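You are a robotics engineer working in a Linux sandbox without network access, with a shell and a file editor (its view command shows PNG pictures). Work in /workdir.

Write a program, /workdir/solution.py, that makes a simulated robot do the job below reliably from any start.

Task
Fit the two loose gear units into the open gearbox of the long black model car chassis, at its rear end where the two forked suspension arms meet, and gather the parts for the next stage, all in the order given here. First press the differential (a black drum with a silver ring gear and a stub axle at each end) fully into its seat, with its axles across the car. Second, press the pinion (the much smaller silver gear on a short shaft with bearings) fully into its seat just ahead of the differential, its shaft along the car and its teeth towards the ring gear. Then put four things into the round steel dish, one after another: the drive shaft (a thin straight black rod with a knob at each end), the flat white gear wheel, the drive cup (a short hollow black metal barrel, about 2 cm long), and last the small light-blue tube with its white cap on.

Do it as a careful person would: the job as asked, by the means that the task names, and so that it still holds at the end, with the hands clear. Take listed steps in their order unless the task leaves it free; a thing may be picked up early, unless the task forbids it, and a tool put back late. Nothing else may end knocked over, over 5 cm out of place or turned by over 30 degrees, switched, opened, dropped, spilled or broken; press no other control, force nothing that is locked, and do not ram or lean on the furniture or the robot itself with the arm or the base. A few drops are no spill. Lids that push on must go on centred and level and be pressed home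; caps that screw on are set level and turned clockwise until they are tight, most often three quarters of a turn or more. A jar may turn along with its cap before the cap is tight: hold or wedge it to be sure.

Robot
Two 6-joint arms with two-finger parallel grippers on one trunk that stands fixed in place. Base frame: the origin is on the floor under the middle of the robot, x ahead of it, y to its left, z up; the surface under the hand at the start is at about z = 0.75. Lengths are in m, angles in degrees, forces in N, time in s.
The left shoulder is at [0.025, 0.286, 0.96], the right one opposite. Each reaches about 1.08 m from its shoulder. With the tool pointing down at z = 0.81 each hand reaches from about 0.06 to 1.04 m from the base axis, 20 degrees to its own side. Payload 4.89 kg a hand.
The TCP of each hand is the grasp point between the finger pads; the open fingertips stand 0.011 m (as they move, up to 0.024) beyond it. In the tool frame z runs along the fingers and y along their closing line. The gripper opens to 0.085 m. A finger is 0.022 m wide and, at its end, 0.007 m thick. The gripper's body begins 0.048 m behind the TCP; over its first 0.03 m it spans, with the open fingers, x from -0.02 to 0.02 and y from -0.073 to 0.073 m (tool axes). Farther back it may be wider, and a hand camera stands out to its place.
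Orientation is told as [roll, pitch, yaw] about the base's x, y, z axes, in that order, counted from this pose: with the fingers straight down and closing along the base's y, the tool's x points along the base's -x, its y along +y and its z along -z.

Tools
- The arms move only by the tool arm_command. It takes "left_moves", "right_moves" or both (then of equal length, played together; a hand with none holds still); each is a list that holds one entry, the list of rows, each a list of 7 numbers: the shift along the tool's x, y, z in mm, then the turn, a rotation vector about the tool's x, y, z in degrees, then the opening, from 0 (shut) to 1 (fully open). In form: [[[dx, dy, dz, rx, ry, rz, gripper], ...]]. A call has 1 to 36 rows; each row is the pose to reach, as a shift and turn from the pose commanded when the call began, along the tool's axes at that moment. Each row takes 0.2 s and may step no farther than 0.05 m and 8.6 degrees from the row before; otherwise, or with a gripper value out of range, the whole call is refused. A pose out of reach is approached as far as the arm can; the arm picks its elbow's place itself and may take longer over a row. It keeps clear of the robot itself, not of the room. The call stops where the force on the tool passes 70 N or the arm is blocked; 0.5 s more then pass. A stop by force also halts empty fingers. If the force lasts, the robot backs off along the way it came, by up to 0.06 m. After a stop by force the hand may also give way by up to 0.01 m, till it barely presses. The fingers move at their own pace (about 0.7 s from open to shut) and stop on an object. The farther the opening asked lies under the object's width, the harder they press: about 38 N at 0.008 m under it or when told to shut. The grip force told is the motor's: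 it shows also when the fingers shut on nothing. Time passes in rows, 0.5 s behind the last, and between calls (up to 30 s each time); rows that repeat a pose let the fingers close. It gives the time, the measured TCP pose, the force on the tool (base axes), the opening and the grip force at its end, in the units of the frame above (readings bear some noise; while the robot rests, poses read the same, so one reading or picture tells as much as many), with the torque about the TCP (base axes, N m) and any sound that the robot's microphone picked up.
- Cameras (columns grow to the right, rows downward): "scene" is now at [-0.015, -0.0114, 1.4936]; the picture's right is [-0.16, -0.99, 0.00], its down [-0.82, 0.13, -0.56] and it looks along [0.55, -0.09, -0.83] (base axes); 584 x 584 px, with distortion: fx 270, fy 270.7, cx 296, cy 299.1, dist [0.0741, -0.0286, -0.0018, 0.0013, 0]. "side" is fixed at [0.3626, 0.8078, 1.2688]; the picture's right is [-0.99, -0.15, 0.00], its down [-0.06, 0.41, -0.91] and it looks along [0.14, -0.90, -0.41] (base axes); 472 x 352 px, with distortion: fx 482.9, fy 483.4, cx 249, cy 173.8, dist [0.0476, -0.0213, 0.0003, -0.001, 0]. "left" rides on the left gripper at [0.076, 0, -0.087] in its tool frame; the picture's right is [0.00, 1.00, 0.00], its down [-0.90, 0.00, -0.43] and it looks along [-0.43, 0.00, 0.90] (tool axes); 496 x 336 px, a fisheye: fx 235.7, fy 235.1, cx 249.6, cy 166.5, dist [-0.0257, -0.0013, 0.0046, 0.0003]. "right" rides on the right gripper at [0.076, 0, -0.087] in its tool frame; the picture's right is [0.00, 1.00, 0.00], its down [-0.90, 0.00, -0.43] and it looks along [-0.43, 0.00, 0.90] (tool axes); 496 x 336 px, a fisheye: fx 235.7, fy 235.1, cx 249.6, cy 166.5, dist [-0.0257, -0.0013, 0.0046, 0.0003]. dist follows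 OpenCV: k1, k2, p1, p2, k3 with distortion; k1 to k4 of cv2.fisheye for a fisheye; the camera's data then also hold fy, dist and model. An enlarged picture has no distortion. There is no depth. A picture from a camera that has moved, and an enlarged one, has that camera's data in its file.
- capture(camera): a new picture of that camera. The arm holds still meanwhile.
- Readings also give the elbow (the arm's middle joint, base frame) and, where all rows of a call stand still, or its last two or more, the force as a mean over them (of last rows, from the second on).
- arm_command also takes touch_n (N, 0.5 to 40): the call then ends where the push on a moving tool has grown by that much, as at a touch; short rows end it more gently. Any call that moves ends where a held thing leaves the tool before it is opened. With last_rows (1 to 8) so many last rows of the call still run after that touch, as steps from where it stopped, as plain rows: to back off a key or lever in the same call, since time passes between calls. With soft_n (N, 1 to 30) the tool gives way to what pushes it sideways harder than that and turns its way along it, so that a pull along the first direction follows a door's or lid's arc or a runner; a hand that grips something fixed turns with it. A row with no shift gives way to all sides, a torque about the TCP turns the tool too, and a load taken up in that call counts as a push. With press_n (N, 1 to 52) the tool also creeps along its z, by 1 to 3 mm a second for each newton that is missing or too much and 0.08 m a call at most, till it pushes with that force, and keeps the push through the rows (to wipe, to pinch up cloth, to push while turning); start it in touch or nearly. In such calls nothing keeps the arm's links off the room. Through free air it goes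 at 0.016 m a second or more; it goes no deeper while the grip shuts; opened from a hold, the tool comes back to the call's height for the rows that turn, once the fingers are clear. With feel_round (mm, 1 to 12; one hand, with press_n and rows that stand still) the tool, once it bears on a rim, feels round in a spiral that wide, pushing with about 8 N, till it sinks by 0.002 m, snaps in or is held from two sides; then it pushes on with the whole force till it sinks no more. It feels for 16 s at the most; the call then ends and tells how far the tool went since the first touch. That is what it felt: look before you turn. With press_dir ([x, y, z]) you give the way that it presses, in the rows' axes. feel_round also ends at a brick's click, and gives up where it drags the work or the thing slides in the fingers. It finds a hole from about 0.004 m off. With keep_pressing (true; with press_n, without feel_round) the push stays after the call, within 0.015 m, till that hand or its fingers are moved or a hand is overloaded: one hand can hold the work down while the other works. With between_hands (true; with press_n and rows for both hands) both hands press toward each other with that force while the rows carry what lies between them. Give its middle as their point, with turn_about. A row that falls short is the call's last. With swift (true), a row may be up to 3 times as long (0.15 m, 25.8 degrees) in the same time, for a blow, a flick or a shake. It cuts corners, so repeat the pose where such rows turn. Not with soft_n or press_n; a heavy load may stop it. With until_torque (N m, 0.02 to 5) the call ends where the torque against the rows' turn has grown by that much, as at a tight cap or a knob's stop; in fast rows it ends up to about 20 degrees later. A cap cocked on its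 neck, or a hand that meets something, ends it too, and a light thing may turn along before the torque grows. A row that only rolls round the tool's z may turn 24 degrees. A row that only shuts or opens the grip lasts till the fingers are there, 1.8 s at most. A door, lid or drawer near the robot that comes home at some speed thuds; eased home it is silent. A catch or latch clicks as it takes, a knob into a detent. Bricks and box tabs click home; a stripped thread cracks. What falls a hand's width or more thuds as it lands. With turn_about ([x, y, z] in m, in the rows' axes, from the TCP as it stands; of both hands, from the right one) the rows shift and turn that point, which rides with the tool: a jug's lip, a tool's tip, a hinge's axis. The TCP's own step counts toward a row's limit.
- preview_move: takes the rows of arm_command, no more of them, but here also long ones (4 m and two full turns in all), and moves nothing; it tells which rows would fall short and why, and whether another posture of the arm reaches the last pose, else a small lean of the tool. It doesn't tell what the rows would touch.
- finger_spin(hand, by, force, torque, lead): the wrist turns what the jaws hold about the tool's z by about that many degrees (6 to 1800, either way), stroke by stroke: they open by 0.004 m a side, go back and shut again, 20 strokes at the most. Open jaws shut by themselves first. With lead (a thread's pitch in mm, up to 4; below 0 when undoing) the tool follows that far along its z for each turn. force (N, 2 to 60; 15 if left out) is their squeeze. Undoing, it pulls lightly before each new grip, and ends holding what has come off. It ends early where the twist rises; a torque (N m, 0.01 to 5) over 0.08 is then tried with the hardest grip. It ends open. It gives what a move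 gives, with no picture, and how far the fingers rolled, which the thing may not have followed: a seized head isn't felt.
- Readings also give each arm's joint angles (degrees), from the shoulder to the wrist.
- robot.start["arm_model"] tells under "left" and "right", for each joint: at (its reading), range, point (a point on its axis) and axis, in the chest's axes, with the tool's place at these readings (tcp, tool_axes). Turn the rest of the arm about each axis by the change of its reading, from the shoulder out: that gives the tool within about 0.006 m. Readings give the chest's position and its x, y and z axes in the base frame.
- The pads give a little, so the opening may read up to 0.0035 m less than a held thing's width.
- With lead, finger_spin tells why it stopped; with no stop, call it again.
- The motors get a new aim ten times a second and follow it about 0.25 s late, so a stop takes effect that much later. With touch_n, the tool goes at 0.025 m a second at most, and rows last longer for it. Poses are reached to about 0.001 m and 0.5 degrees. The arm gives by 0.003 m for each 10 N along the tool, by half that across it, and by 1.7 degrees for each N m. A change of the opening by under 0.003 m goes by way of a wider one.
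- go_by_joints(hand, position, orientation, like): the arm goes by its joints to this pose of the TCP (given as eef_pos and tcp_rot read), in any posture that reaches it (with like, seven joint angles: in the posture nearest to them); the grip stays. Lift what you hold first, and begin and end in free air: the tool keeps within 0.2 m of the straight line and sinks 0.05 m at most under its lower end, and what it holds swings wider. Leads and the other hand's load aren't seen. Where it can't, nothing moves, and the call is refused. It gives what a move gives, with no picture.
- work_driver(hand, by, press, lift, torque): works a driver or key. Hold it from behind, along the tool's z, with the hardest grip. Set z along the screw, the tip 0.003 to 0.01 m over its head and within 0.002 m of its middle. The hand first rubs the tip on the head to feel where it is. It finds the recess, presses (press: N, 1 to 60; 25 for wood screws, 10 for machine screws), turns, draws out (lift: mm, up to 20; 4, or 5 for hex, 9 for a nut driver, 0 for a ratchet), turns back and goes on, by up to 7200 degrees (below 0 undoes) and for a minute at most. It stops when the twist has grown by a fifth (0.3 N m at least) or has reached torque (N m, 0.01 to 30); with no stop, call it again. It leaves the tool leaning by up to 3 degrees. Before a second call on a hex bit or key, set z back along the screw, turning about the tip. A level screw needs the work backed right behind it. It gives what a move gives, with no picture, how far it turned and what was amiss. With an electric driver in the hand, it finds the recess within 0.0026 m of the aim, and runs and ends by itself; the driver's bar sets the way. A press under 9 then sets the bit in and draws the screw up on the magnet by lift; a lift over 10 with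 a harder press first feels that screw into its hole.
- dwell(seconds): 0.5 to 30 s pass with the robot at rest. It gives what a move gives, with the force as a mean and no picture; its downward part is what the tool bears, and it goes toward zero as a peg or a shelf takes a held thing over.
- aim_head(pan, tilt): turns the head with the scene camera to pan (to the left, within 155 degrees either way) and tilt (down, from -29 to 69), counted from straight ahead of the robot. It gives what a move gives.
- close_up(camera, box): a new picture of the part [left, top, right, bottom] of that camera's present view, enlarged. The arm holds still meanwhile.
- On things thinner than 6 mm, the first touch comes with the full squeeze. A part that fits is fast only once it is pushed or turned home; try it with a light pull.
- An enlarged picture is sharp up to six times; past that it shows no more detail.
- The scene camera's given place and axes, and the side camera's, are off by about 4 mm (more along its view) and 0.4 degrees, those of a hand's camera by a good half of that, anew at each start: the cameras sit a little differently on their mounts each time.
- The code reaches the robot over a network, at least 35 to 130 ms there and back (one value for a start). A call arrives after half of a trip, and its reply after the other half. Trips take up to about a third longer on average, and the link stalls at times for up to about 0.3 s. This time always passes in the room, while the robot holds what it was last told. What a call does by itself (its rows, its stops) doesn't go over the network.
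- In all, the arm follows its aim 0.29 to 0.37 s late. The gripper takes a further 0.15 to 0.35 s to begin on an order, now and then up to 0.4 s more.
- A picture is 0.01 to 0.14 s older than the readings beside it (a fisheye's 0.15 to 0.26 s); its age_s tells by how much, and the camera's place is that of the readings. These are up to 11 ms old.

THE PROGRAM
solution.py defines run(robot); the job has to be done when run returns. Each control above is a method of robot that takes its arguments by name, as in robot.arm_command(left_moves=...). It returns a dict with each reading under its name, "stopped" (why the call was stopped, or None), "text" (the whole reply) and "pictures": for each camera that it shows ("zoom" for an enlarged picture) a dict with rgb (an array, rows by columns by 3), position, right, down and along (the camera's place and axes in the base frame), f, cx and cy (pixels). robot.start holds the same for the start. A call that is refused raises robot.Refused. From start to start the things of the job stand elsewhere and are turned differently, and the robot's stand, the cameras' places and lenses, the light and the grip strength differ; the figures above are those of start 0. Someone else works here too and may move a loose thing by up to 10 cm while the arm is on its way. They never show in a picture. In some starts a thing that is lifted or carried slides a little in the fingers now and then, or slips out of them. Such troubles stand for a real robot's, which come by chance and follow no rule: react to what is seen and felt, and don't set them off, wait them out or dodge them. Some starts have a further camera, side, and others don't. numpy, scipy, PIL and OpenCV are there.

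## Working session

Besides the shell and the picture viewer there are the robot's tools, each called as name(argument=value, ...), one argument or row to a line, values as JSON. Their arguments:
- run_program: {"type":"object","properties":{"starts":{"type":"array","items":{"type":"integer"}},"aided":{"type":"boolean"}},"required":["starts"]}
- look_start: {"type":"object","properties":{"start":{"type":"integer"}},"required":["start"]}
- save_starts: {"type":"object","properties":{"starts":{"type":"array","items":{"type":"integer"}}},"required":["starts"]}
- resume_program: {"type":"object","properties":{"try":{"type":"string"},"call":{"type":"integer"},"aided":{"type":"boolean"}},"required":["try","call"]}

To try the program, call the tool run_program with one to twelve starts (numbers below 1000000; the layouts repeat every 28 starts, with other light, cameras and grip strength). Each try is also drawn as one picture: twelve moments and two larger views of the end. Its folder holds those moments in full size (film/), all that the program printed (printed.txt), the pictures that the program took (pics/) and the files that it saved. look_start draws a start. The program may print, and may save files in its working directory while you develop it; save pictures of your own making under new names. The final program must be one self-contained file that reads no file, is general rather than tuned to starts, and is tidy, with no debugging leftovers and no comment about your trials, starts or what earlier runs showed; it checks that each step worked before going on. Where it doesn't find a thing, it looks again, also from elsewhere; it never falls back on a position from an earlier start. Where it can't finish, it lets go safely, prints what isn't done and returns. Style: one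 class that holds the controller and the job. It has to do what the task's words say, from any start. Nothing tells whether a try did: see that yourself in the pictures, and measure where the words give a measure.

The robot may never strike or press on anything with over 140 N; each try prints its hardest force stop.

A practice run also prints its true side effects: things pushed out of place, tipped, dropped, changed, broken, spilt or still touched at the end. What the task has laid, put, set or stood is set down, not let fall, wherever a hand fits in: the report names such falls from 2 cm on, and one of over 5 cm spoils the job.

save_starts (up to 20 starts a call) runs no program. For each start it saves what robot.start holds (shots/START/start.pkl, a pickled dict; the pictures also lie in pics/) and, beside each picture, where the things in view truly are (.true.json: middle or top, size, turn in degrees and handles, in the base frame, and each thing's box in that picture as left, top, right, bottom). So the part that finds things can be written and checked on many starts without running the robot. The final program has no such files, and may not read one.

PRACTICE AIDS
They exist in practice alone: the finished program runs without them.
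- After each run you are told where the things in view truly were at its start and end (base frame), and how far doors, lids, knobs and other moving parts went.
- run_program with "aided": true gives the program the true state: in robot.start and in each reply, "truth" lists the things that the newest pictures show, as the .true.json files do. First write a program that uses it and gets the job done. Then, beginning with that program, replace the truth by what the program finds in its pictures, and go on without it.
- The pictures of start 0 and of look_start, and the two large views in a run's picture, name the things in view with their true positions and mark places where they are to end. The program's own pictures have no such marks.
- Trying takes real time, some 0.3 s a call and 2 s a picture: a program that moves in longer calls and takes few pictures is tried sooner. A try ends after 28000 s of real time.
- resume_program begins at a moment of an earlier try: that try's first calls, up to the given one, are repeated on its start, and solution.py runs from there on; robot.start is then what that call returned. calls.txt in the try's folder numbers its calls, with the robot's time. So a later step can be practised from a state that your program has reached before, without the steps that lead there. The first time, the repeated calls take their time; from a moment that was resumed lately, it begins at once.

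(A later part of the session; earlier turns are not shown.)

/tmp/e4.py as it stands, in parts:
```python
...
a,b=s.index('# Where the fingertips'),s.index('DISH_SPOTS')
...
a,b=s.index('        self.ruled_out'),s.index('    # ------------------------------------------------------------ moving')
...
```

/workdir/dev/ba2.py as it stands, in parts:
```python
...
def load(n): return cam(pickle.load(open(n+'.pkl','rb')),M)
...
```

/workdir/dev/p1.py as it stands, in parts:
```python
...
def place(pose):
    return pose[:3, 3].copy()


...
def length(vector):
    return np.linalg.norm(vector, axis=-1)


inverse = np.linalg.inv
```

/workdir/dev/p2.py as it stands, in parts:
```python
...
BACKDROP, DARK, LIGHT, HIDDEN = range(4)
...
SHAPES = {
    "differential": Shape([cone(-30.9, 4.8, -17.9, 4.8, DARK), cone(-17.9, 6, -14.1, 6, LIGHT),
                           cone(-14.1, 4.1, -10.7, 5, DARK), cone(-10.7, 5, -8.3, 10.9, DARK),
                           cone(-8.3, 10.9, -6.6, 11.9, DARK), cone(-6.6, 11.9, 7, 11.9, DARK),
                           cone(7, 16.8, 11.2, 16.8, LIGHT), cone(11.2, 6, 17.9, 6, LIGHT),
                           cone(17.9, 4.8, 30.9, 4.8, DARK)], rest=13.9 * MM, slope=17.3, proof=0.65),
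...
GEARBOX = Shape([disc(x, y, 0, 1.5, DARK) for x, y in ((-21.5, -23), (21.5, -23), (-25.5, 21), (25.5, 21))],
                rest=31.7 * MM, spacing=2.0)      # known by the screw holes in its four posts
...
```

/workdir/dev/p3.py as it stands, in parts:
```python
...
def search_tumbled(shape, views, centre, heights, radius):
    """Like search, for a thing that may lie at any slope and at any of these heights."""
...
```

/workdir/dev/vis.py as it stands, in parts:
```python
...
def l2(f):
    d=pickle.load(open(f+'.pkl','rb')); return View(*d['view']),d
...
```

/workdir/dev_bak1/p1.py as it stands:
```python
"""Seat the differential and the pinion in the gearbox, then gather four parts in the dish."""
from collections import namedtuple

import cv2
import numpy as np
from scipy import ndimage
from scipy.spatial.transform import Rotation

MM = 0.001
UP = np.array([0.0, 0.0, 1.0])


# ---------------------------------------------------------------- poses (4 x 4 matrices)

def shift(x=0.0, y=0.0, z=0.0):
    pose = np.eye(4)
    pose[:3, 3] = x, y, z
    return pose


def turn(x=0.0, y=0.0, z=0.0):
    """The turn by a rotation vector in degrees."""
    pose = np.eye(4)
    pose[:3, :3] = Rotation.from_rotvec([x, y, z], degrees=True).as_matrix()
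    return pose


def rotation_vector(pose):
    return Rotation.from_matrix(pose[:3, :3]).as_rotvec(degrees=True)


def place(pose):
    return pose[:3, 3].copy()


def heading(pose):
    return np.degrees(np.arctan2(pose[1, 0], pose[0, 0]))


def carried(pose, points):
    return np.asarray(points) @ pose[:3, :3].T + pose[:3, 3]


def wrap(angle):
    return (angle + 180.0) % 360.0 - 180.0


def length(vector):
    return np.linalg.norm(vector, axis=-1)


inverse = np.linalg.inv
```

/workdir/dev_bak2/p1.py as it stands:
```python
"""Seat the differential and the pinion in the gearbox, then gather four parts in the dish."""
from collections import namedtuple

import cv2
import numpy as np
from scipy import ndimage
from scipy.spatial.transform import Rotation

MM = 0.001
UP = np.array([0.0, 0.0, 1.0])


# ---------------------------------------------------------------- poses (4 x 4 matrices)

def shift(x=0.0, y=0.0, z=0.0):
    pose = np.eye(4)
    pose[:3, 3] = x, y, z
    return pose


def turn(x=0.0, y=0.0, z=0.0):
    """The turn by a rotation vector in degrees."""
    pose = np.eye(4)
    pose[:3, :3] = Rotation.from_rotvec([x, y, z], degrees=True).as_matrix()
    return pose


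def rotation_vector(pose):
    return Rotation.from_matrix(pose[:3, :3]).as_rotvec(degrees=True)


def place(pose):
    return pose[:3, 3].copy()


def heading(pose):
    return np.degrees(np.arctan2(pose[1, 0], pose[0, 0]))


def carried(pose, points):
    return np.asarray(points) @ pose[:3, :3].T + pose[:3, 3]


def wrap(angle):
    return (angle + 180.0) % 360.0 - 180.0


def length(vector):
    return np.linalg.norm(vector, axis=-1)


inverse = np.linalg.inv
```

View /workdir/v/a.png

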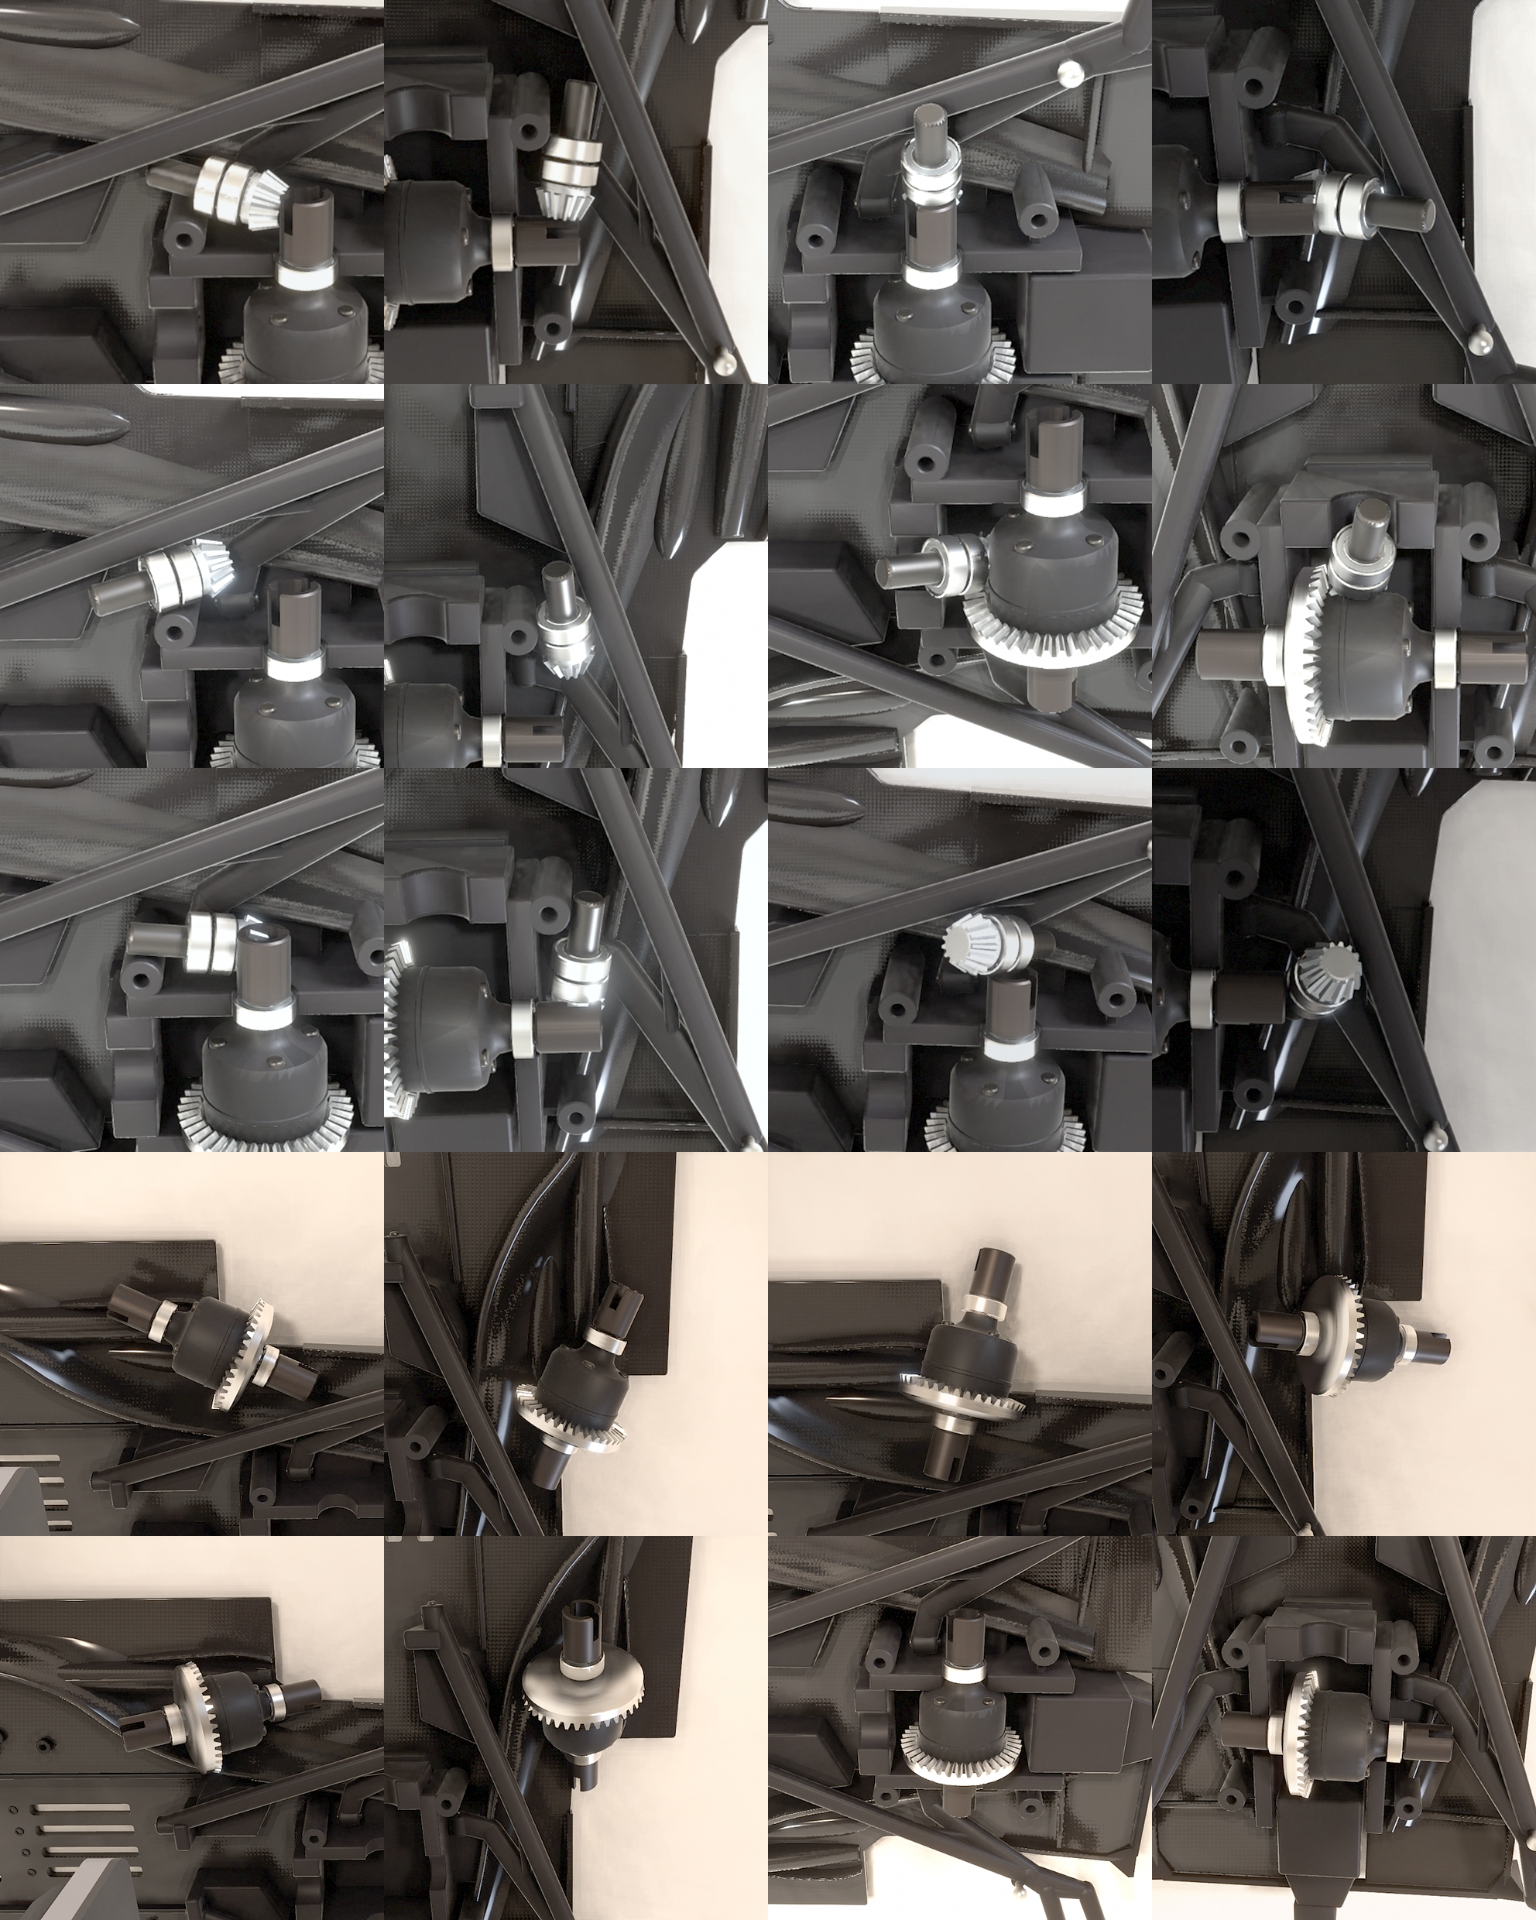

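```bash
cd /workdir; awk '$1>582 && $1<720' runs/022_start16/log.txt | cut -c1-200; echo ....; awk '$1>870 && $1<884' runs/022_start16/log.txt | cut -c1-200; echo; awk '$1>112 && $1<360' runs/022_start17/log.txt | cut -c1-200
```

```text
 582.3 EXC the differential needs a better hold
 582.3 recover right
 584.9 put_back right
 592.3 set_down right
 596.8     ! [ 646.3 -101.7  791.9] F [0.3, 0.5, 0.1] w 0.0097 ['touch']
 598.7     set_jaws [ 646.5 -100.6  791.8] h-179.8 p10.3 w 0.0136
 602.2 seat differential right
 602.2 find_gearbox right
 606.2   look v71 sight_gearbox truth [0.611, -0.103, 0.764] 180.0 107
 606.2     search [895.4 -34.4 781.4] h0.4 p0.0 [1.0, 1.0]
 607.5   look v72 sight_gearbox truth [0.611, -0.103, 0.764] 180.0 107
 607.5     fit [895.5 -34.4 781.3] h0.4 p0.0 d [ 0.1  0.  -0.1] 1.00
 607.5 find differential right
 611.7   look v73 examine truth [0.611, -0.103, 0.764] 180.0 107
 611.7     search [ 610.8 -103.   763.5] h0.0 p17.3 [0.84, 0.84]
 611.7 pick differential 1 right
 615.2   look v74 pick truth [0.611, -0.103, 0.764] 180.0 107
 615.2     fit [ 611.1 -103.1  763.6] h-0.0 p17.3 d [ 0.3 -0.1  0.1] 0.82
 615.2 grasp differential 1 right
 619.3     settle [ 592.8 -102.9  794.3] h179.8 p-18.3 w 0.033 miss [ 0.7  0.2 -0.1]
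 626.2     settle [ 598.  -102.5  781.2] h179.8 p-18.2 w 0.033 miss [-0.1  0.6 -0. ]
 627.9     set_jaws [ 598.  -102.5  781.2] h179.9 p-18.2 w 0.0238
 630.0 insert differential right
 636.9   look v75 sight_gearbox truth [0.894, -0.034, 0.807] -180.0 108 believed [894.  -34.1 806.1] h0.3 p0.1
 636.9     search [895.2 -34.3 781.5] h0.3 p0.0 [1.0, 1.0]
 638.2   look v76 sight_gearbox truth [0.894, -0.034, 0.807] -180.0 108 believed [894.  -34.1 806.2] h0.3 p0.1
 638.2     fit [895.2 -34.3 781.5] h0.3 p0.0 d [-0.  0.  0.] 1.00
 640.7   look v77 check_grip truth [0.895, -0.034, 0.807] -180.0 108 believed [895.1 -34.2 806. ] h0.3 p0.1
 640.7     fit [-6.7  0.1 20. ] h180.0 p2.0 d [ 0.3  0.1 -0.9] 0.66
 640.7     fit [-6.6  0.1 19.9] h180.0 p2.1 d [ 0.3  0.1 -1. ] 0.65
 640.7     fit [-6.7  0.1 20. ] h180.0 p2.0 d [ 0.2  0.1 -0.9] 0.65
 643.6     settle [886.9 -34.7 819.8] h-179.7 p-2.0 w 0.0238 miss [-0.2 -0.3  0.1]
 649.0     settle [887.1 -34.3 810.6] h-179.7 p-2.0 w 0.0238 miss [-0.4  0.1  0.3]
 651.7     ! [886.4 -33.2 806.3] F [0.3, -1.4, 0.0] w 0.0238 ['touch']
 653.4     set_jaws [886.3 -34.1 806. ] h-179.7 p-2.1 w 0.0311
 655.7 press differential right
 657.6     set_jaws [885.6 -33.7 836. ] h-179.7 p-2.1 w 0.0
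 659.1     settle [885.2 -34.5 825.6] h-179.7 p-0.9 w 0.0 miss [ 0.  -0.1  0.7]
 665.8     ! [885.8 -33.8 817.5] F [-0.7, 0.2, 1.5] w 0.0 ['touch']
 667.9 EXC the differential hasn't snapped in
 667.9 recover right
 667.9 seat differential right
 667.9 find_gearbox right
 670.2   look v78 sight_gearbox truth [0.893, -0.035, 0.782] -180.0 120
 670.2     search [895.5 -34.4 781.5] h0.3 p0.0 [1.0, 1.0]
 671.6   look v79 sight_gearbox truth [0.893, -0.035, 0.782] -180.0 120
 671.6     fit [895.6 -34.4 781.4] h0.3 p0.0 d [ 0.1 -0.  -0.1] 1.00
 671.6 find differential right
 674.0   look v80 trace truth [0.893, -0.035, 0.782] -180.0 120
 675.1   look v81 trace truth [0.893, -0.035, 0.782] -180.0 120
 680.3   look v82 trace truth [0.893, -0.035, 0.782] -180.0 120
 681.4   look v83 trace truth [0.893, -0.035, 0.782] -180.0 120
 689.6   look v84 trace truth [0.893, -0.035, 0.782] -180.0 120
 690.7   look v85 trace truth [0.893, -0.035, 0.782] -180.0 120
 690.7 LANDED differential (array([-2.6, -0.5,  0.6]), 1, 0) seen (array([-2.6, -0.5,  0.6]), 1, 0)
 690.7 work_home differential right
 695.0 grasp differential 0.0 right
 698.8     settle [865.  -34.6 816.9] h-179.8 p-0.0 w 0.0199 miss [-0.5  0.   0.6]
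 702.9     settle [864.9 -34.8 803.9] h-179.3 p-0.0 w 0.0193 miss [-0.4 -0.2 -0.4]
 704.6     set_jaws [864.8 -34.9 803.9] h-179.2 p-0.0 w 0.0116
....
 881.0     set_jaws [866.3 -35.1 802.9] h-179.3 p-0.2 w 0.0156
 883.3 EXC the differential hasn't snapped in
 883.3 recover right

 112.4   look v14 trace truth [0.893, 0.015, 0.783] -179.0 0
 112.4 LANDED differential (array([0.3, 0.3, 1.7]), 1, 0) seen (array([0.3, 0.3, 1.7]), 1, 0)
 112.4 work_home differential left
 116.8 grasp differential 0.0 left
 120.6     settle [861.5  14.5 817.2] h-179.1 p0.1 w 0.0186 miss [0.1 0.2 0.2]
 126.3     settle [861.6  13.9 803.9] h-179.2 p0.1 w 0.0186 miss [-0.  -0.4 -0.5]
 128.0     set_jaws [861.8  14.9 801.8] h-179.2 p0.2 w 0.0099
 305.1     set_jaws [861.5  14.1 802.1] h-179.2 p0.2 w 0.0141
 307.4 EXC the differential hasn't snapped in
 307.4 recover left
 308.7 seat differential left
 308.7 find_gearbox left
 311.7   look v15 sight_gearbox truth [0.891, 0.015, 0.783] -179.0 0
 311.7     search [891.   15.3 781.6] h0.9 p0.0 [1.0, 1.0]
 313.1   look v16 sight_gearbox truth [0.891, 0.015, 0.783] -179.0 0
 313.1     fit [891.1  15.3 781.5] h0.9 p0.0 d [ 0.1 -0.  -0.1] 1.00
 313.1 find differential left
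 315.6   look v17 trace truth [0.891, 0.015, 0.783] -179.0 0
 316.8   look v18 trace truth [0.891, 0.015, 0.783] -179.0 0
 322.3   look v19 trace truth [0.891, 0.015, 0.783] -179.0 0
 323.5   look v20 trace truth [0.891, 0.015, 0.783] -179.0 0
 332.0   look v21 trace truth [0.891, 0.015, 0.783] -179.0 0
 333.2   look v22 trace truth [0.891, 0.015, 0.783] -179.0 0
 333.2 LANDED differential (array([-0.1, -0.3,  1.5]), 1, 0) seen (array([-0.1, -0.3,  1.5]), 1, 0)
 333.2 work_home differential left
 337.6 grasp differential 0.0 left
 341.4     settle [860.   15.  817.3] h-179.1 p-0.1 w 0.0193 miss [-0.   0.2  0.3]
 349.7     settle [860.5  14.5 803.6] h-179.0 p0.3 w 0.0191 miss [-0.5 -0.3  0. ]
 351.4     set_jaws [860.3  14.5 803.9] h-179.0 p-0.2 w 0.0102
 356.1     ! [859.9  14.3 803.5] F [0.5, -0.7, -0.2] w 0.0102 ['heard: snap']
 358.9     set_jaws [859.9  14.3 803.5] h-179.0 p-0.1 w 0.014
```

```bash
cd /workdir; grep -n "def gather" -A32 dev_bak2/p5.py; cat dev/e_roll.py | head -70
```

```text
243:    def gather(self, name):
244-        self.choose_hand(self.recall(name), self.recall("dish"))
245-        self.find("dish")
246-        if self.in_dish(self.find(name)):
247-            return
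248-        self.pick(name)
249-        shape = SHAPES[name]
250-
251-        def tool_at(height):
252-            spot = shift(*place(self.where["dish"])[:2]) @ DISH_SPOTS[name]
253-            spot = spot @ turn(z=180 * (abs(wrap(heading(spot) - posture(self.hand, spot @ DOWN).bearing)) > 90))
254-            return lying(shape, *place(spot)[:2], self.table + height, heading(spot)) @ inverse(self.grip)
255-
256-        self.move(tool_at(0.033), 0.02)
257-        centre = place(self.where["dish"])
258-        pose, score = search(SHAPES["dish"], self.look(centre, 0.08), centre, self.table, 0.03,
259-                             screens=self.screens(), free=False)[0]
260-        if score < 0.6:
261-            raise RuntimeError("the dish has moved")
262-        self.where["dish"] = pose
263-        self.settle(tool_at(0.028), 0.01, (1, 1, 2))
264-        self.set_down(tool_at(DISH_FLOOR))
265-        if not self.in_dish(self.find(name)):
266-            raise RuntimeError("the %s is not in the dish" % name)
267-
268-    # ------------------------------------------------------------ the job
269-
270-    def prepare(self):
271-        for self.hand in SIDE:
272-            self.calibrate()
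273-            self.park()
274-
275-    def attempt(self, step, *arguments):

def run(robot):
    J=GearboxJob(robot); restore(J,robot); log=open('log.txt','w')
    name=NAME
    def T(tag):
        o=robot.close_up(camera=J.hand,box=[150,120,350,320]); t={x['name']:x for x in o['truth']}
        u=t.get({'pinion':'pinion in its bearings'}.get(name,name),{}); c=t.get({'pinion':'pinion shaft'}.get(name,'crown gear'),{})
        print(tag,np.round(carried(inverse(J.gearbox()),carried(J.tool(),fingertip(0)*UP))*1000,1),J.readings[J.hand+'_wrist_force'],J.width(),u.get('centre'),u.get('yaw'),u.get('tilt'),c.get('now'),'SNAP'*J.snapped,'stop'*bool(J.readings['stopped']),file=log,flush=True)
    J.find_gearbox()
    S=J.gearbox()@SEATS[name]
    G=(shift(-.0175,0,-.002) if name=='pinion' else shift(-.0305,0,-.002))@DOWN@shift(z=-fingertip(.006 if name=='pinion' else .01))
    at=lambda h: shift(z=h)@S@G
    w=.012 if name=='pinion' else .015
    J.opening[J.hand]=w
    J.move(at(.03))
    J.settle(at(.012),.005)
    J.move(at(0),.001,touch=3); T('down')
    J.set_jaws(0); T('shut')
    for k in range(16):
        a,h,p=1.2,1.5,3.5
        path=[(a,0),(a,0),(a,h),(a,h),(0,h),(-a,h),(-a,h),(-a,0),(-a,0),(0,-p/2),(0,-p),(0,-p),(0,-p),(0,-p),(0,-p/2),(0,0)]
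        J.send([[0,y,-z,0,0,0] for y,z in path]); T('wig')
        if J.snapped: break
    J.set_jaws(w)
    J.move(J.tool()@shift(z=-.012),.003); T('free')
    J.rise()
```

```bash
cd /workdir; nproc; cat > dev/t20.py <<'E'
import os; os.environ['OMP_NUM_THREADS']='1'; os.environ['OPENBLAS_NUM_THREADS']='1'
from vis import *
from multiprocessing import Pool
cv2.setNumThreads(1)
def err(p,t): return f"{length(place(p)-place(t))*1000:5.1f}mm {np.degrees(np.arccos(np.clip(p[:3,0]@t[:3,0],-1,1))):4.0f}d"
def one(f):
    d=pickle.load(open(f,'rb')); r=f.rsplit('/',1)[0]; t=d['pose']
    V=[l2(f'{r}/v{n:02d}')[0] for n in d['views']]; table=d['gearbox'][2,3]-GEARBOX.rest
    out=f"{f[14:-4]} {d['name'][:4]} {np.round(place(inverse(d['gearbox'])@t)*1000)}"
    for bd in (DARK,BACKDROP,LIGHT):
        s=SHAPES[d['name']]._replace(backdrop=bd); t0=time.time()
        if sys.argv[1]=='w':
            F=search_tumbled(s,V[0:4:2],d['centre'],table+s.rest+np.array([0,.012,.024]),.09)
            good=[(p,c) for p,c in F if length(place(p)-place(t))<.008]; bad=[(p,c) for p,c in F if length(place(p)-place(t))>.02]
            out+=f" | {err(good[0][0],t) if good else '-':13} {good[0][1] if good else 0:.2f}/{bad[0][1] if bad else 0:.2f}"
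        else:
            F=search_tumbled(s,V[1:4:2],place(t)+[.002,-.002,0],[t[2,3]+.002],.008)
            out+=f" | {err(F[0][0],t)} {F[0][1]:.2f}"
    return out+f" {time.time()-t0:.0f}s"
with Pool(os.cpu_count()) as P:
    for o in P.imap(one,sorted(glob.glob('runs/022_*/drop*.pkl'))): print(o,flush=True)
E
time python3 dev/t20.py w; time python3 dev/t20.py t
```

```text
< truncated: earlier output is in /tmp/bash_jobs.1000/9888edf4abc5/stdout >
 -             0.00/0.36 10s
16/drop080 diff [-3. -1.  1.] |   0.9mm    2d 0.76/0.27 |   0.7mm    2d 0.77/0.33 |   0.9mm    2d 0.51/0.32 9s
16/drop088 diff [-4. -1.  1.] |   0.7mm    2d 0.72/0.26 |   0.7mm    1d 0.74/0.31 |   4.3mm  105d 0.36/0.27 10s
16/drop096 diff [-5. -1. -1.] |   0.6mm    1d 0.76/0.27 |   0.5mm    1d 0.75/0.40 |   2.9mm   96d 0.34/0.35 10s
17/drop009 diff [0. 0. 2.] |   0.3mm    2d 0.77/0.28 |   0.3mm    1d 0.77/0.38 |   2.3mm  107d 0.31/0.35 10s
17/drop017 diff [-0. -0.  1.] |   0.4mm    2d 0.74/0.27 |   0.5mm    1d 0.74/0.38 |   4.3mm   89d 0.30/0.37 11s
17/drop029 pini [-37.  -0.  -1.] |   5.5mm  115d 0.42/0.41 |   0.7mm    1d 0.66/0.50 | -             0.00/0.55 15s
17/drop037 pini [-37.  -0.  -0.] |   5.7mm  137d 0.43/0.41 |   6.9mm  121d 0.41/0.45 |   5.7mm  120d 0.34/0.50 14s
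17/drop049 pini [-31. -24.  -4.] |   0.7mm    4d 0.65/0.46 |   0.6mm    2d 0.68/0.51 |   7.2mm  110d 0.50/0.45 12s
17/drop061 pini [ -1. -18.  -0.] |   3.6mm  132d 0.54/0.48 |   3.1mm  134d 0.60/0.46 |   3.0mm  131d 0.37/0.46 13s
17/drop073 pini [-27. -10.  -5.] |   6.1mm  119d 0.40/0.38 |   0.7mm    6d 0.71/0.47 |   3.4mm   96d 0.51/0.45 13s
17/drop081 pini [-27. -10.  -5.] |   5.0mm   97d 0.43/0.42 |   0.7mm    8d 0.69/0.43 |   3.7mm   95d 0.45/0.45 13s
18/drop009 diff [0. 0. 2.] |   1.0mm    1d 0.71/0.32 |   1.1mm    1d 0.76/0.40 |   3.6mm  100d 0.30/0.37 9s
18/drop021 pini [-85.   4. -26.] |   0.3mm    1d 0.68/0.46 |   0.4mm    0d 0.86/0.47 |   0.4mm    0d 0.89/0.40 14s
18/drop030 pini [-80.  42. -25.] |   2.4mm   79d 0.42/0.47 | -             0.00/0.46 |   0.5mm    1d 0.75/0.42 13s
18/drop043 pini [-85.   5. -26.] |   0.5mm    1d 0.64/0.43 |   0.4mm    1d 0.80/0.50 |   0.4mm    2d 0.84/0.42 13s
18/drop052 pini [-79.  -0. -26.] |   0.7mm    2d 0.65/0.45 |   0.8mm    1d 0.82/0.45 |   0.7mm    2d 0.83/0.42 14s
18/drop061 pini [-77.   1. -26.] |   0.5mm    0d 0.67/0.47 |   0.5mm    1d 0.80/0.55 |   0.6mm    1d 0.83/0.40 14s
18/drop074 pini [-125.   24.  -26.] | -             0.00/0.44 | -             0.00/0.45 |   0.7mm    1d 0.88/0.44 12s
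18/drop083 pini [-173.   31.  -26.] | -             0.00/0.41 | -             0.00/0.41 | -             0.00/0.57 13s
18/drop092 pini [ -1. -18.  -1.] |   4.8mm  121d 0.50/0.43 |   4.4mm  126d 0.47/0.63 |   3.7mm  127d 0.50/0.43 11s
18/drop104 pini [-37.  -3.   0.] |   2.6mm   23d 0.56/0.46 |   5.7mm   36d 0.58/0.54 |   6.1mm   36d 0.57/0.52 14s
18/drop112 pini [-37.  -4.   1.] |   1.2mm    2d 0.63/0.48 |   5.2mm   39d 0.57/0.55 |   5.2mm   40d 0.55/0.54 12s
15/drop009 diff [0. 0. 1.] |   0.4mm    1d 0.75 |   0.3mm    0d 0.79 |  11.2mm   86d 0.38 1s
15/drop021 pini [-29. -15.  -5.] |   0.8mm    2d 0.79 |   0.7mm    3d 0.88 |   1.2mm    4d 0.66 1s
15/drop029 pini [-29. -15.  -4.] |   0.7mm    1d 0.73 |   0.6mm    1d 0.83 |   1.0mm    1d 0.65 1s
16/drop009 diff [-68. -36. -10.] |   0.7mm    0d 0.78 |   0.7mm    1d 0.83 |   1.9mm   83d 0.34 2s
16/drop021 diff [-74. -28. -13.] |   1.5mm    1d 0.76 |   1.3mm    1d 0.82 |   1.4mm    0d 0.80 1s
16/drop029 diff [-75. -27. -14.] |   0.4mm    2d 0.72 |   0.5mm    2d 0.78 |   0.3mm    1d 0.78 2s
16/drop041 diff [-33.   0.   6.] |   0.8mm    0d 0.79 |   0.8mm    0d 0.77 |   4.1mm   11d 0.39 2s
16/drop053 diff [-33.   2.   7.] |   0.8mm    0d 0.80 |   0.8mm    1d 0.81 |   4.1mm   16d 0.40 2s
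16/drop065 diff [-62. -50.  -9.] |   0.6mm    2d 0.79 |   0.5mm    2d 0.78 |   3.6mm   75d 0.39 2s
16/drop080 diff [-3. -1.  1.] |   1.0mm    2d 0.76 |   0.9mm    1d 0.78 |   4.0mm  106d 0.38 2s
16/drop088 diff [-4. -1.  1.] |   0.7mm    1d 0.76 |   0.7mm    1d 0.80 |   4.1mm  105d 0.38 2s
16/drop096 diff [-5. -1. -1.] |   0.6mm    1d 0.78 |   0.6mm    0d 0.79 |   3.8mm  108d 0.41 2s
17/drop009 diff [0. 0. 2.] |   0.5mm    1d 0.75 |   0.4mm    1d 0.79 |  10.9mm   88d 0.40 1s
17/drop017 diff [-0. -0.  1.] |   0.5mm    2d 0.77 |   0.4mm    1d 0.80 |  10.8mm   88d 0.40 1s
17/drop029 pini [-37.  -0.  -1.] |   0.7mm    1d 0.74 |   0.8mm    1d 0.80 |   0.8mm    1d 0.73 2s
Still running in the background as job /tmp/bash_jobs.1000/9888edf4abc5 (pid 4842).
real	9m1.154s
user	16m32.057s
sys	0m39.460s
```

```bash
sleep 45; cd /tmp/bash_jobs.1000/9888edf4abc5; head -10 stdout; tail -16 stdout
```

```text
2
15/drop009 diff [0. 0. 1.] |   0.3mm    1d 0.73/0.29 |   0.3mm    1d 0.78/0.36 |   7.9mm  101d 0.32/0.35 10s
15/drop021 pini [-29. -15.  -5.] |   0.7mm    0d 0.70/0.44 |   0.7mm    2d 0.79/0.49 |   6.4mm   91d 0.48/0.48 14s
15/drop029 pini [-29. -15.  -4.] |   0.6mm    2d 0.72/0.40 |   0.6mm    3d 0.76/0.50 |   6.5mm   93d 0.47/0.48 12s
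16/drop009 diff [-68. -36. -10.] |   0.8mm    1d 0.77/0.27 |   0.8mm    1d 0.81/0.44 |   4.5mm   24d 0.33/0.43 10s
16/drop021 diff [-74. -28. -13.] |   1.2mm    1d 0.75/0.32 |   1.0mm    1d 0.81/0.41 |   1.2mm    0d 0.73/0.33 9s
16/drop029 diff [-75. -27. -14.] |   0.3mm    1d 0.73/0.34 |   0.6mm    2d 0.79/0.41 |   0.6mm    1d 0.74/0.36 9s
16/drop041 diff [-33.   0.   6.] |   0.7mm    0d 0.78/0.39 |   0.6mm    0d 0.77/0.38 |   4.0mm  149d 0.36/0.32 9s
16/drop053 diff [-33.   2.   7.] |   0.7mm    1d 0.74/0.34 |   0.7mm    1d 0.72/0.37 |   1.8mm   69d 0.37/0.35 10s
16/drop065 diff [-62. -50.  -9.] |   0.6mm    2d 0.74/0.31 |   0.7mm    2d 0.76/0.41 | -             0.00/0.36 10s
17/drop037 pini [-37.  -0.  -0.] |   0.6mm    1d 0.73 |   0.7mm    0d 0.80 |   0.7mm    1d 0.72 2s
17/drop049 pini [-31. -24.  -4.] |   0.5mm    2d 0.72 |   0.5mm    2d 0.75 |   5.4mm  132d 0.53 2s
17/drop061 pini [ -1. -18.  -0.] |   4.8mm  142d 0.55 |   0.5mm    1d 0.76 |   2.2mm  138d 0.69 2s
17/drop073 pini [-27. -10.  -5.] |   0.4mm    1d 0.67 |   0.4mm    0d 0.79 |   4.2mm  120d 0.55 2s
17/drop081 pini [-27. -10.  -5.] |   0.2mm    0d 0.67 |   0.2mm    1d 0.79 |   4.0mm  118d 0.47 1s
18/drop009 diff [0. 0. 2.] |   0.7mm    1d 0.73 |   0.7mm    0d 0.76 |  11.3mm   84d 0.41 1s
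18/drop021 pini [-85.   4. -26.] |   0.3mm    1d 0.82 |   0.3mm    1d 0.93 |   0.4mm    1d 0.95 1s
18/drop030 pini [-80.  42. -25.] |   0.4mm    1d 0.76 |   0.4mm    1d 0.88 |   0.4mm    0d 0.85 1s
18/drop043 pini [-85.   5. -26.] |   0.5mm    0d 0.79 |   0.5mm    0d 0.94 |   0.5mm    1d 0.94 2s
18/drop052 pini [-79.  -0. -26.] |   0.5mm    1d 0.77 |   0.4mm    0d 0.90 |   0.5mm    0d 0.88 1s
18/drop061 pini [-77.   1. -26.] |   0.6mm    1d 0.82 |   0.6mm    1d 0.95 |   0.6mm    0d 0.95 1s
18/drop074 pini [-125.   24.  -26.] |   0.5mm    1d 0.68 |   0.5mm    1d 0.87 |   0.5mm    1d 0.89 1s
18/drop083 pini [-173.   31.  -26.] |   0.3mm    1d 0.71 |   0.4mm    1d 0.86 |   0.4mm    1d 0.83 1s
18/drop092 pini [ -1. -18.  -1.] |   0.4mm  178d 0.54 |   0.5mm    0d 0.76 |   8.0mm  130d 0.55 1s
18/drop104 pini [-37.  -3.   0.] |   0.7mm    1d 0.77 |   0.9mm    3d 0.75 |   0.9mm    4d 0.71 1s
18/drop112 pini [-37.  -4.   1.] |   0.8mm    1d 0.77 |   0.8mm    1d 0.76 |   1.0mm    1d 0.73 1s
```

```bash
cd /workdir; for d in runs/014_* runs/016_*; do awk '/ gather /{n=$3" "$4} /set_down/{f=1} f&&/search/{printf "%s:%s  ", n, $(NF-1); f=0} END{print ""}' $d/log.txt; done; grep -B1 -A3 "settle" runs/016_start1/log.txt | sed -n 1,70p | cut -c1-150
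```

```text
v28 gather:[1.0,  v33 gather:[1.0,  v38 gather:[0.94,  v43 gather:[1.0,  
v16 gather:[0.96,  v21 gather:[1.0,  v26 gather:[0.96,  v31 gather:[0.98,  
v16 gather:[0.97,  v21 gather:[1.0,  v26 gather:[0.88,  v31 gather:[1.0,  
v16 gather:[1.0,  v21 gather:[1.0,  v26 gather:[0.73,  v31 gather:[0.97,  
v16 gather:[0.97,  v21 gather:[1.0,  v26 gather:[1.0,  v31 gather:[1.0,  
:[0.64,  
v16 gather:[1.0,  v21 gather:[1.0,  v26 gather:[0.99,  v31 gather:[1.0,  
v16 gather:[1.0,  v21 gather:[1.0,  v26 gather:[0.95,  v31 gather:[1.0,  
v16 gather:[1.0,  v21 gather:[1.0,  v26 gather:[0.99,  v31 gather:[1.0,  
v16 gather:[1.0,  v21 gather:[1.0,  v26 gather:[0.95,  v31 gather:[1.0,  
v16 gather:[0.96,  v21 gather:[1.0,  v26 gather:[1.0,  v31 gather:[1.0,  
v16 gather:[0.99,  v21 gather:[1.0,  v26 gather:[0.99,  v31 gather:[1.0,  
v16 gather:[1.0,  v21 gather:[1.0,  v26 gather:[0.97,  v31 gather:[1.0,  
v16 gather:[0.99,  v21 gather:[1.0,  v26 gather:[0.97,  v31 gather:[0.94,  
v16 gather:[1.0,  v21 gather:[1.0,  v26 gather:[0.87,  v31 gather:[1.0,  

  42.2     fit [ 614.4 -100.   763.6] h-0.2 p17.3 d [ 0.1  0.1 -0.1] 0.85
  44.0     settle [597.5 -99.  793.2] h179.9 p-17.2 w 0.0446 miss [0.4 0.9 1.4]
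  48.0     settle [ 601.3 -100.3  781.5] h179.7 p-17.7 w 0.0446 miss [ 0.2 -0.4 -0.3]
  49.9     set_jaws [ 601.4 -100.3  781.5] h179.7 p-17.7 w 0.024
  52.1 insert differential right
  59.0   look v07 insert truth [0.892, -0.036, 0.807] -179.0 2 believed [892.  -36.1 807.7] h0.8 p0.1
--
  59.0     fit [-6.7 -0.  20.7] h-179.9 p2.8 d [ 0.3 -0.  -0.3] 0.60
  64.9     settle [883.8 -35.4 820.3] h-179.1 p-2.7 w 0.024 miss [ 0.4 -0.3 -0. ]
  69.4     settle [884.5 -35.3 810.9] h-179.5 p-3.0 w 0.024 miss [-0.3 -0.2  0.4]
  72.7     ! [884.6 -35.6 806.4] F [0.3, 0.2, 0.2] w 0.024 ['touch']
  72.7 let_go 0.007 right
  74.2     set_jaws [884.6 -35.6 806.4] h-179.0 p-3.0 w 0.0308
--
  78.1     set_jaws [882.7 -35.4 836.3] h-179.0 p-3.0 w 0.0
  81.0     settle [882.6 -34.8 826.4] h-179.5 p0.3 w 0.0 miss [0.5 0.3 0.1]
  88.2     ! [883.  -34.2 817.5] F [-0.1, 0.9, 8.9] w 0.0 ['heard: snap']
  90.3 seat pinion right
  90.3 spot pinion right
--
 115.1     fit [600.   -0.3 755.4] h89.7 p0.0 d [ 0.1 -0.1 -0.1] 0.93
 117.0     settle [600.   -5.8 791.2] h-90.1 p-0.0 w 0.028 miss [-0.5 -0.  -0.7]
 122.5     settle [599.4  -6.6 777. ] h-90.6 p-0.0 w 0.028 miss [ 0.3  0.5 -0.5]
 124.4     set_jaws [599.4  -6.6 776.9] h-90.6 p-0.0 w 0.0113
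 126.6 insert pinion right
 133.4   look v12 insert truth [0.894, -0.046, 0.809] -180.0 1 believed [893.4 -46.  808.5] h90.7 p0.1
--
 133.4     fit [-6.6 -0.1 20.8] h179.9 p0.0 d [-0.2 -0.1 -0.7] 0.72
 141.3     settle [891.8 -68.2 816.5] h-89.3 p-0.1 w 0.0113 miss [ 0.4  0.3 -0.7]
 144.8     settle [891.8 -68.  811.5] h-89.7 p-0.3 w 0.0113 miss [0.2 0.3 0.3]
 148.2     ! [891.7 -67.1 806.2] F [0.5, -0.1, 0.2] w 0.0113 ['touch']
 148.2 let_go 0.007 right
 150.0     set_jaws [891.6 -67.  806.2] h-89.3 p0.1 w 0.0184
--
 154.1     set_jaws [892.3 -68.1 836.9] h-89.3 p0.1 w 0.0002
 157.4     settle [892.1 -67.9 820.4] h-89.8 p0.1 w 0.0002 miss [ 0.9  0.1 -0.1]
 164.5     ! [892.  -66.5 811.4] F [-0.5, -0.2, 1.2] w 0.0002 ['heard: snap', 'touch']
 166.5 gather drive shaft right
 166.5 spot drive shaft right
--
 184.4     fit [ 472.1 -267.9  752.9] h-32.9 p0.0 d [-0.   0.1 -0. ] 0.99
 187.6     settle [ 472.4 -267.1  788.1] h146.9 p0.1 w 0.0196 miss [0.2 0.8 0.6]
 195.6     settle [ 472.8 -267.8  774.6] h147.4 p-0.3 w 0.0196 miss [-0.5  0.4  0.1]
 197.5     set_jaws [ 472.8 -267.9  774.6] h147.4 p-0.1 w 0.0037
 204.5   look v16 gather truth [0.377, -0.045, 0.785] 0.0 2 believed [376.7 -44.7 785.1] h-0.1 p-0.1
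 204.5     search [370.3 -36.2 771. ] h0.0 p0.0 [0.69, 0.68]
 206.1     settle [370.6 -45.6 802.1] h179.9 p-0.0 w 0.0037 miss [ 0.3 -0.4  0.4]
 206.1 set_down right
 210.1     ! [369.6 -45.2 779.7] F [0.0, 0.1, 1.0] w 0.0037 ['touch']
 210.1 let_go right
--
 229.2     fit [ 330.7 -192.4  754.6] h18.0 p0.0 d [-0.2 -0.3 -0.2] 1.00
 232.4     settle [ 331.4 -193.2  788.1] h-162.4 p-0.0 w 0.042 miss [-0.4 -1.  -0. ]
 236.6     settle [ 330.8 -193.1  773.9] h-162.0 p-0.3 w 0.042 miss [ 0.2 -0.7  0.2]
 238.3     set_jaws [ 330.8 -193.2  774. ] h-162.0 p-0.3 w 0.0239
 245.3   look v21 gather truth [0.375, -0.013, 0.787] 135.0 0 believed [375.2 -13.2 789. ] h90.0 p0.2
 245.3     search [376.  -37.  771.5] h0.0 p0.0 [0.93, 0.93]
 246.9     settle [375.9 -15.2 802.6] h-90.0 p-0.0 w 0.0239 miss [ 0.   0.1 -0.3]
 246.9 set_down right
 251.1     ! [377.3 -15.5 778. ] F [0.2, -0.3, 0.1] w 0.0239 ['touch']
 251.1 let_go right
--
 283.5     fit [803.3  81.7 756.1] h-42.9 p0.0 d [-0.2  0.   0.1] 1.00
 286.7     settle [803.4  81.1 788.9] h136.8 p0.2 w 0.0284 miss [-0.5 -0.4  0.8]
 290.6     settle [803.8  82.  775.7] h137.3 p0.2 w 0.0284 miss [-0.2  0.6  0. ]
 292.5     set_jaws [803.8  82.  775.6] h137.3 p0.2 w 0.0125
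 301.5   look v26 gather truth [0.376, -0.06, 0.786] 0.0 90 believed [376.3 -60.2 785.9] h-89.7 p0.1
 301.5     search [376.1 -36.  770.5] h0.0 p0.0 [0.97, 0.97]
 303.1     settle [375.7 -59.1 804.2] h89.8 p0.1 w 0.0125 miss [ 0.1 -0.4 -0.8]
 303.1 set_down left
```

```bash
cd /workdir; cat > dev/t21.py <<'E'
import os; os.environ['OMP_NUM_THREADS']='1'; os.environ['OPENBLAS_NUM_THREADS']='1'
from vis import *
from multiprocessing import Pool
cv2.setNumThreads(1)
def one(a):
    r=f'runs/022_start{a[0]}'; d=pickle.load(open(f'{r}/drop{a[1]:03d}.pkl','rb')); t=d['pose']
    V=[l2(f'{r}/v{n:02d}')[0] for n in d['views']]; table=d['gearbox'][2,3]-GEARBOX.rest
    out=f"{a} {d['name'][:4]}"
    for n in list(SHAPES)[:6]:
        s=SHAPES[n]._replace(backdrop=BACKDROP); t0=time.time()
        F=search_tumbled(s,V[1:4:2],place(t)+[.003,-.003,0],table+s.rest+np.array([0,.013,.026]),.012)
        out+=f" | {n[-5:]} {F[0][1]:.2f}"+(f" {length(place(F[0][0])-place(t))*1000:.1f}mm" if n==d['name'] else '')
    return out+f" {time.time()-t0:.0f}s"
with Pool(2) as P:
    for o in P.imap(one,[(15,9),(15,21),(16,9),(16,41),(16,80),(17,9),(17,37),(17,61),(17,73),(18,9),(18,30),(18,92),(18,104)]): print(o,flush=True)
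E
time python3 dev/t21.py
```

```text
(15, 9) diff | ntial 0.80 0.3mm | inion 0.60 | shaft 0.56 |  gear 0.85 | e cup 0.66 | tube 0.00 1s
(15, 21) pini | ntial 0.45 | inion 0.88 0.7mm | shaft 0.59 |  gear 0.74 | e cup 0.68 | tube 0.00 1s
(16, 9) diff | ntial 0.83 0.6mm | inion 0.65 | shaft 0.59 |  gear 0.78 | e cup 0.63 | tube 0.54 2s
(16, 41) diff | ntial 0.77 0.8mm | inion 0.57 | shaft 0.64 |  gear 0.76 | e cup 0.65 | tube 0.44 2s
(16, 80) diff | ntial 0.79 0.9mm | inion 0.60 | shaft 0.59 |  gear 0.73 | e cup 0.63 | tube 0.52 2s
(17, 9) diff | ntial 0.80 0.4mm | inion 0.59 | shaft 0.54 |  gear 0.71 | e cup 0.61 | tube 0.00 2s
(17, 37) pini | ntial 0.46 | inion 0.81 0.7mm | shaft 0.68 |  gear 0.80 | e cup 0.68 | tube 0.00 1s
(17, 61) pini | ntial 0.43 | inion 0.70 2.2mm | shaft 0.57 |  gear 0.84 | e cup 0.72 | tube 0.00 2s
(17, 73) pini | ntial 0.46 | inion 0.80 0.5mm | shaft 0.59 |  gear 0.81 | e cup 0.71 | tube 0.00 2s
(18, 9) diff | ntial 0.78 0.7mm | inion 0.52 | shaft 0.60 |  gear 0.79 | e cup 0.66 | tube 0.00 1s
(18, 30) pini | ntial 0.34 | inion 0.88 0.4mm | shaft 0.52 |  gear 0.79 | e cup 0.67 | tube 0.00 1s
(18, 92) pini | ntial 0.41 | inion 0.76 0.5mm | shaft 0.55 |  gear 0.81 | e cup 0.72 | tube 0.00 1s
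(18, 104) pini | ntial 0.52 | inion 0.75 0.9mm | shaft 0.55 |  gear 0.71 | e cup 0.74 | tube 0.00 1s
real	1m42.863s
user	2m59.978s
sys	0m6.638s
```

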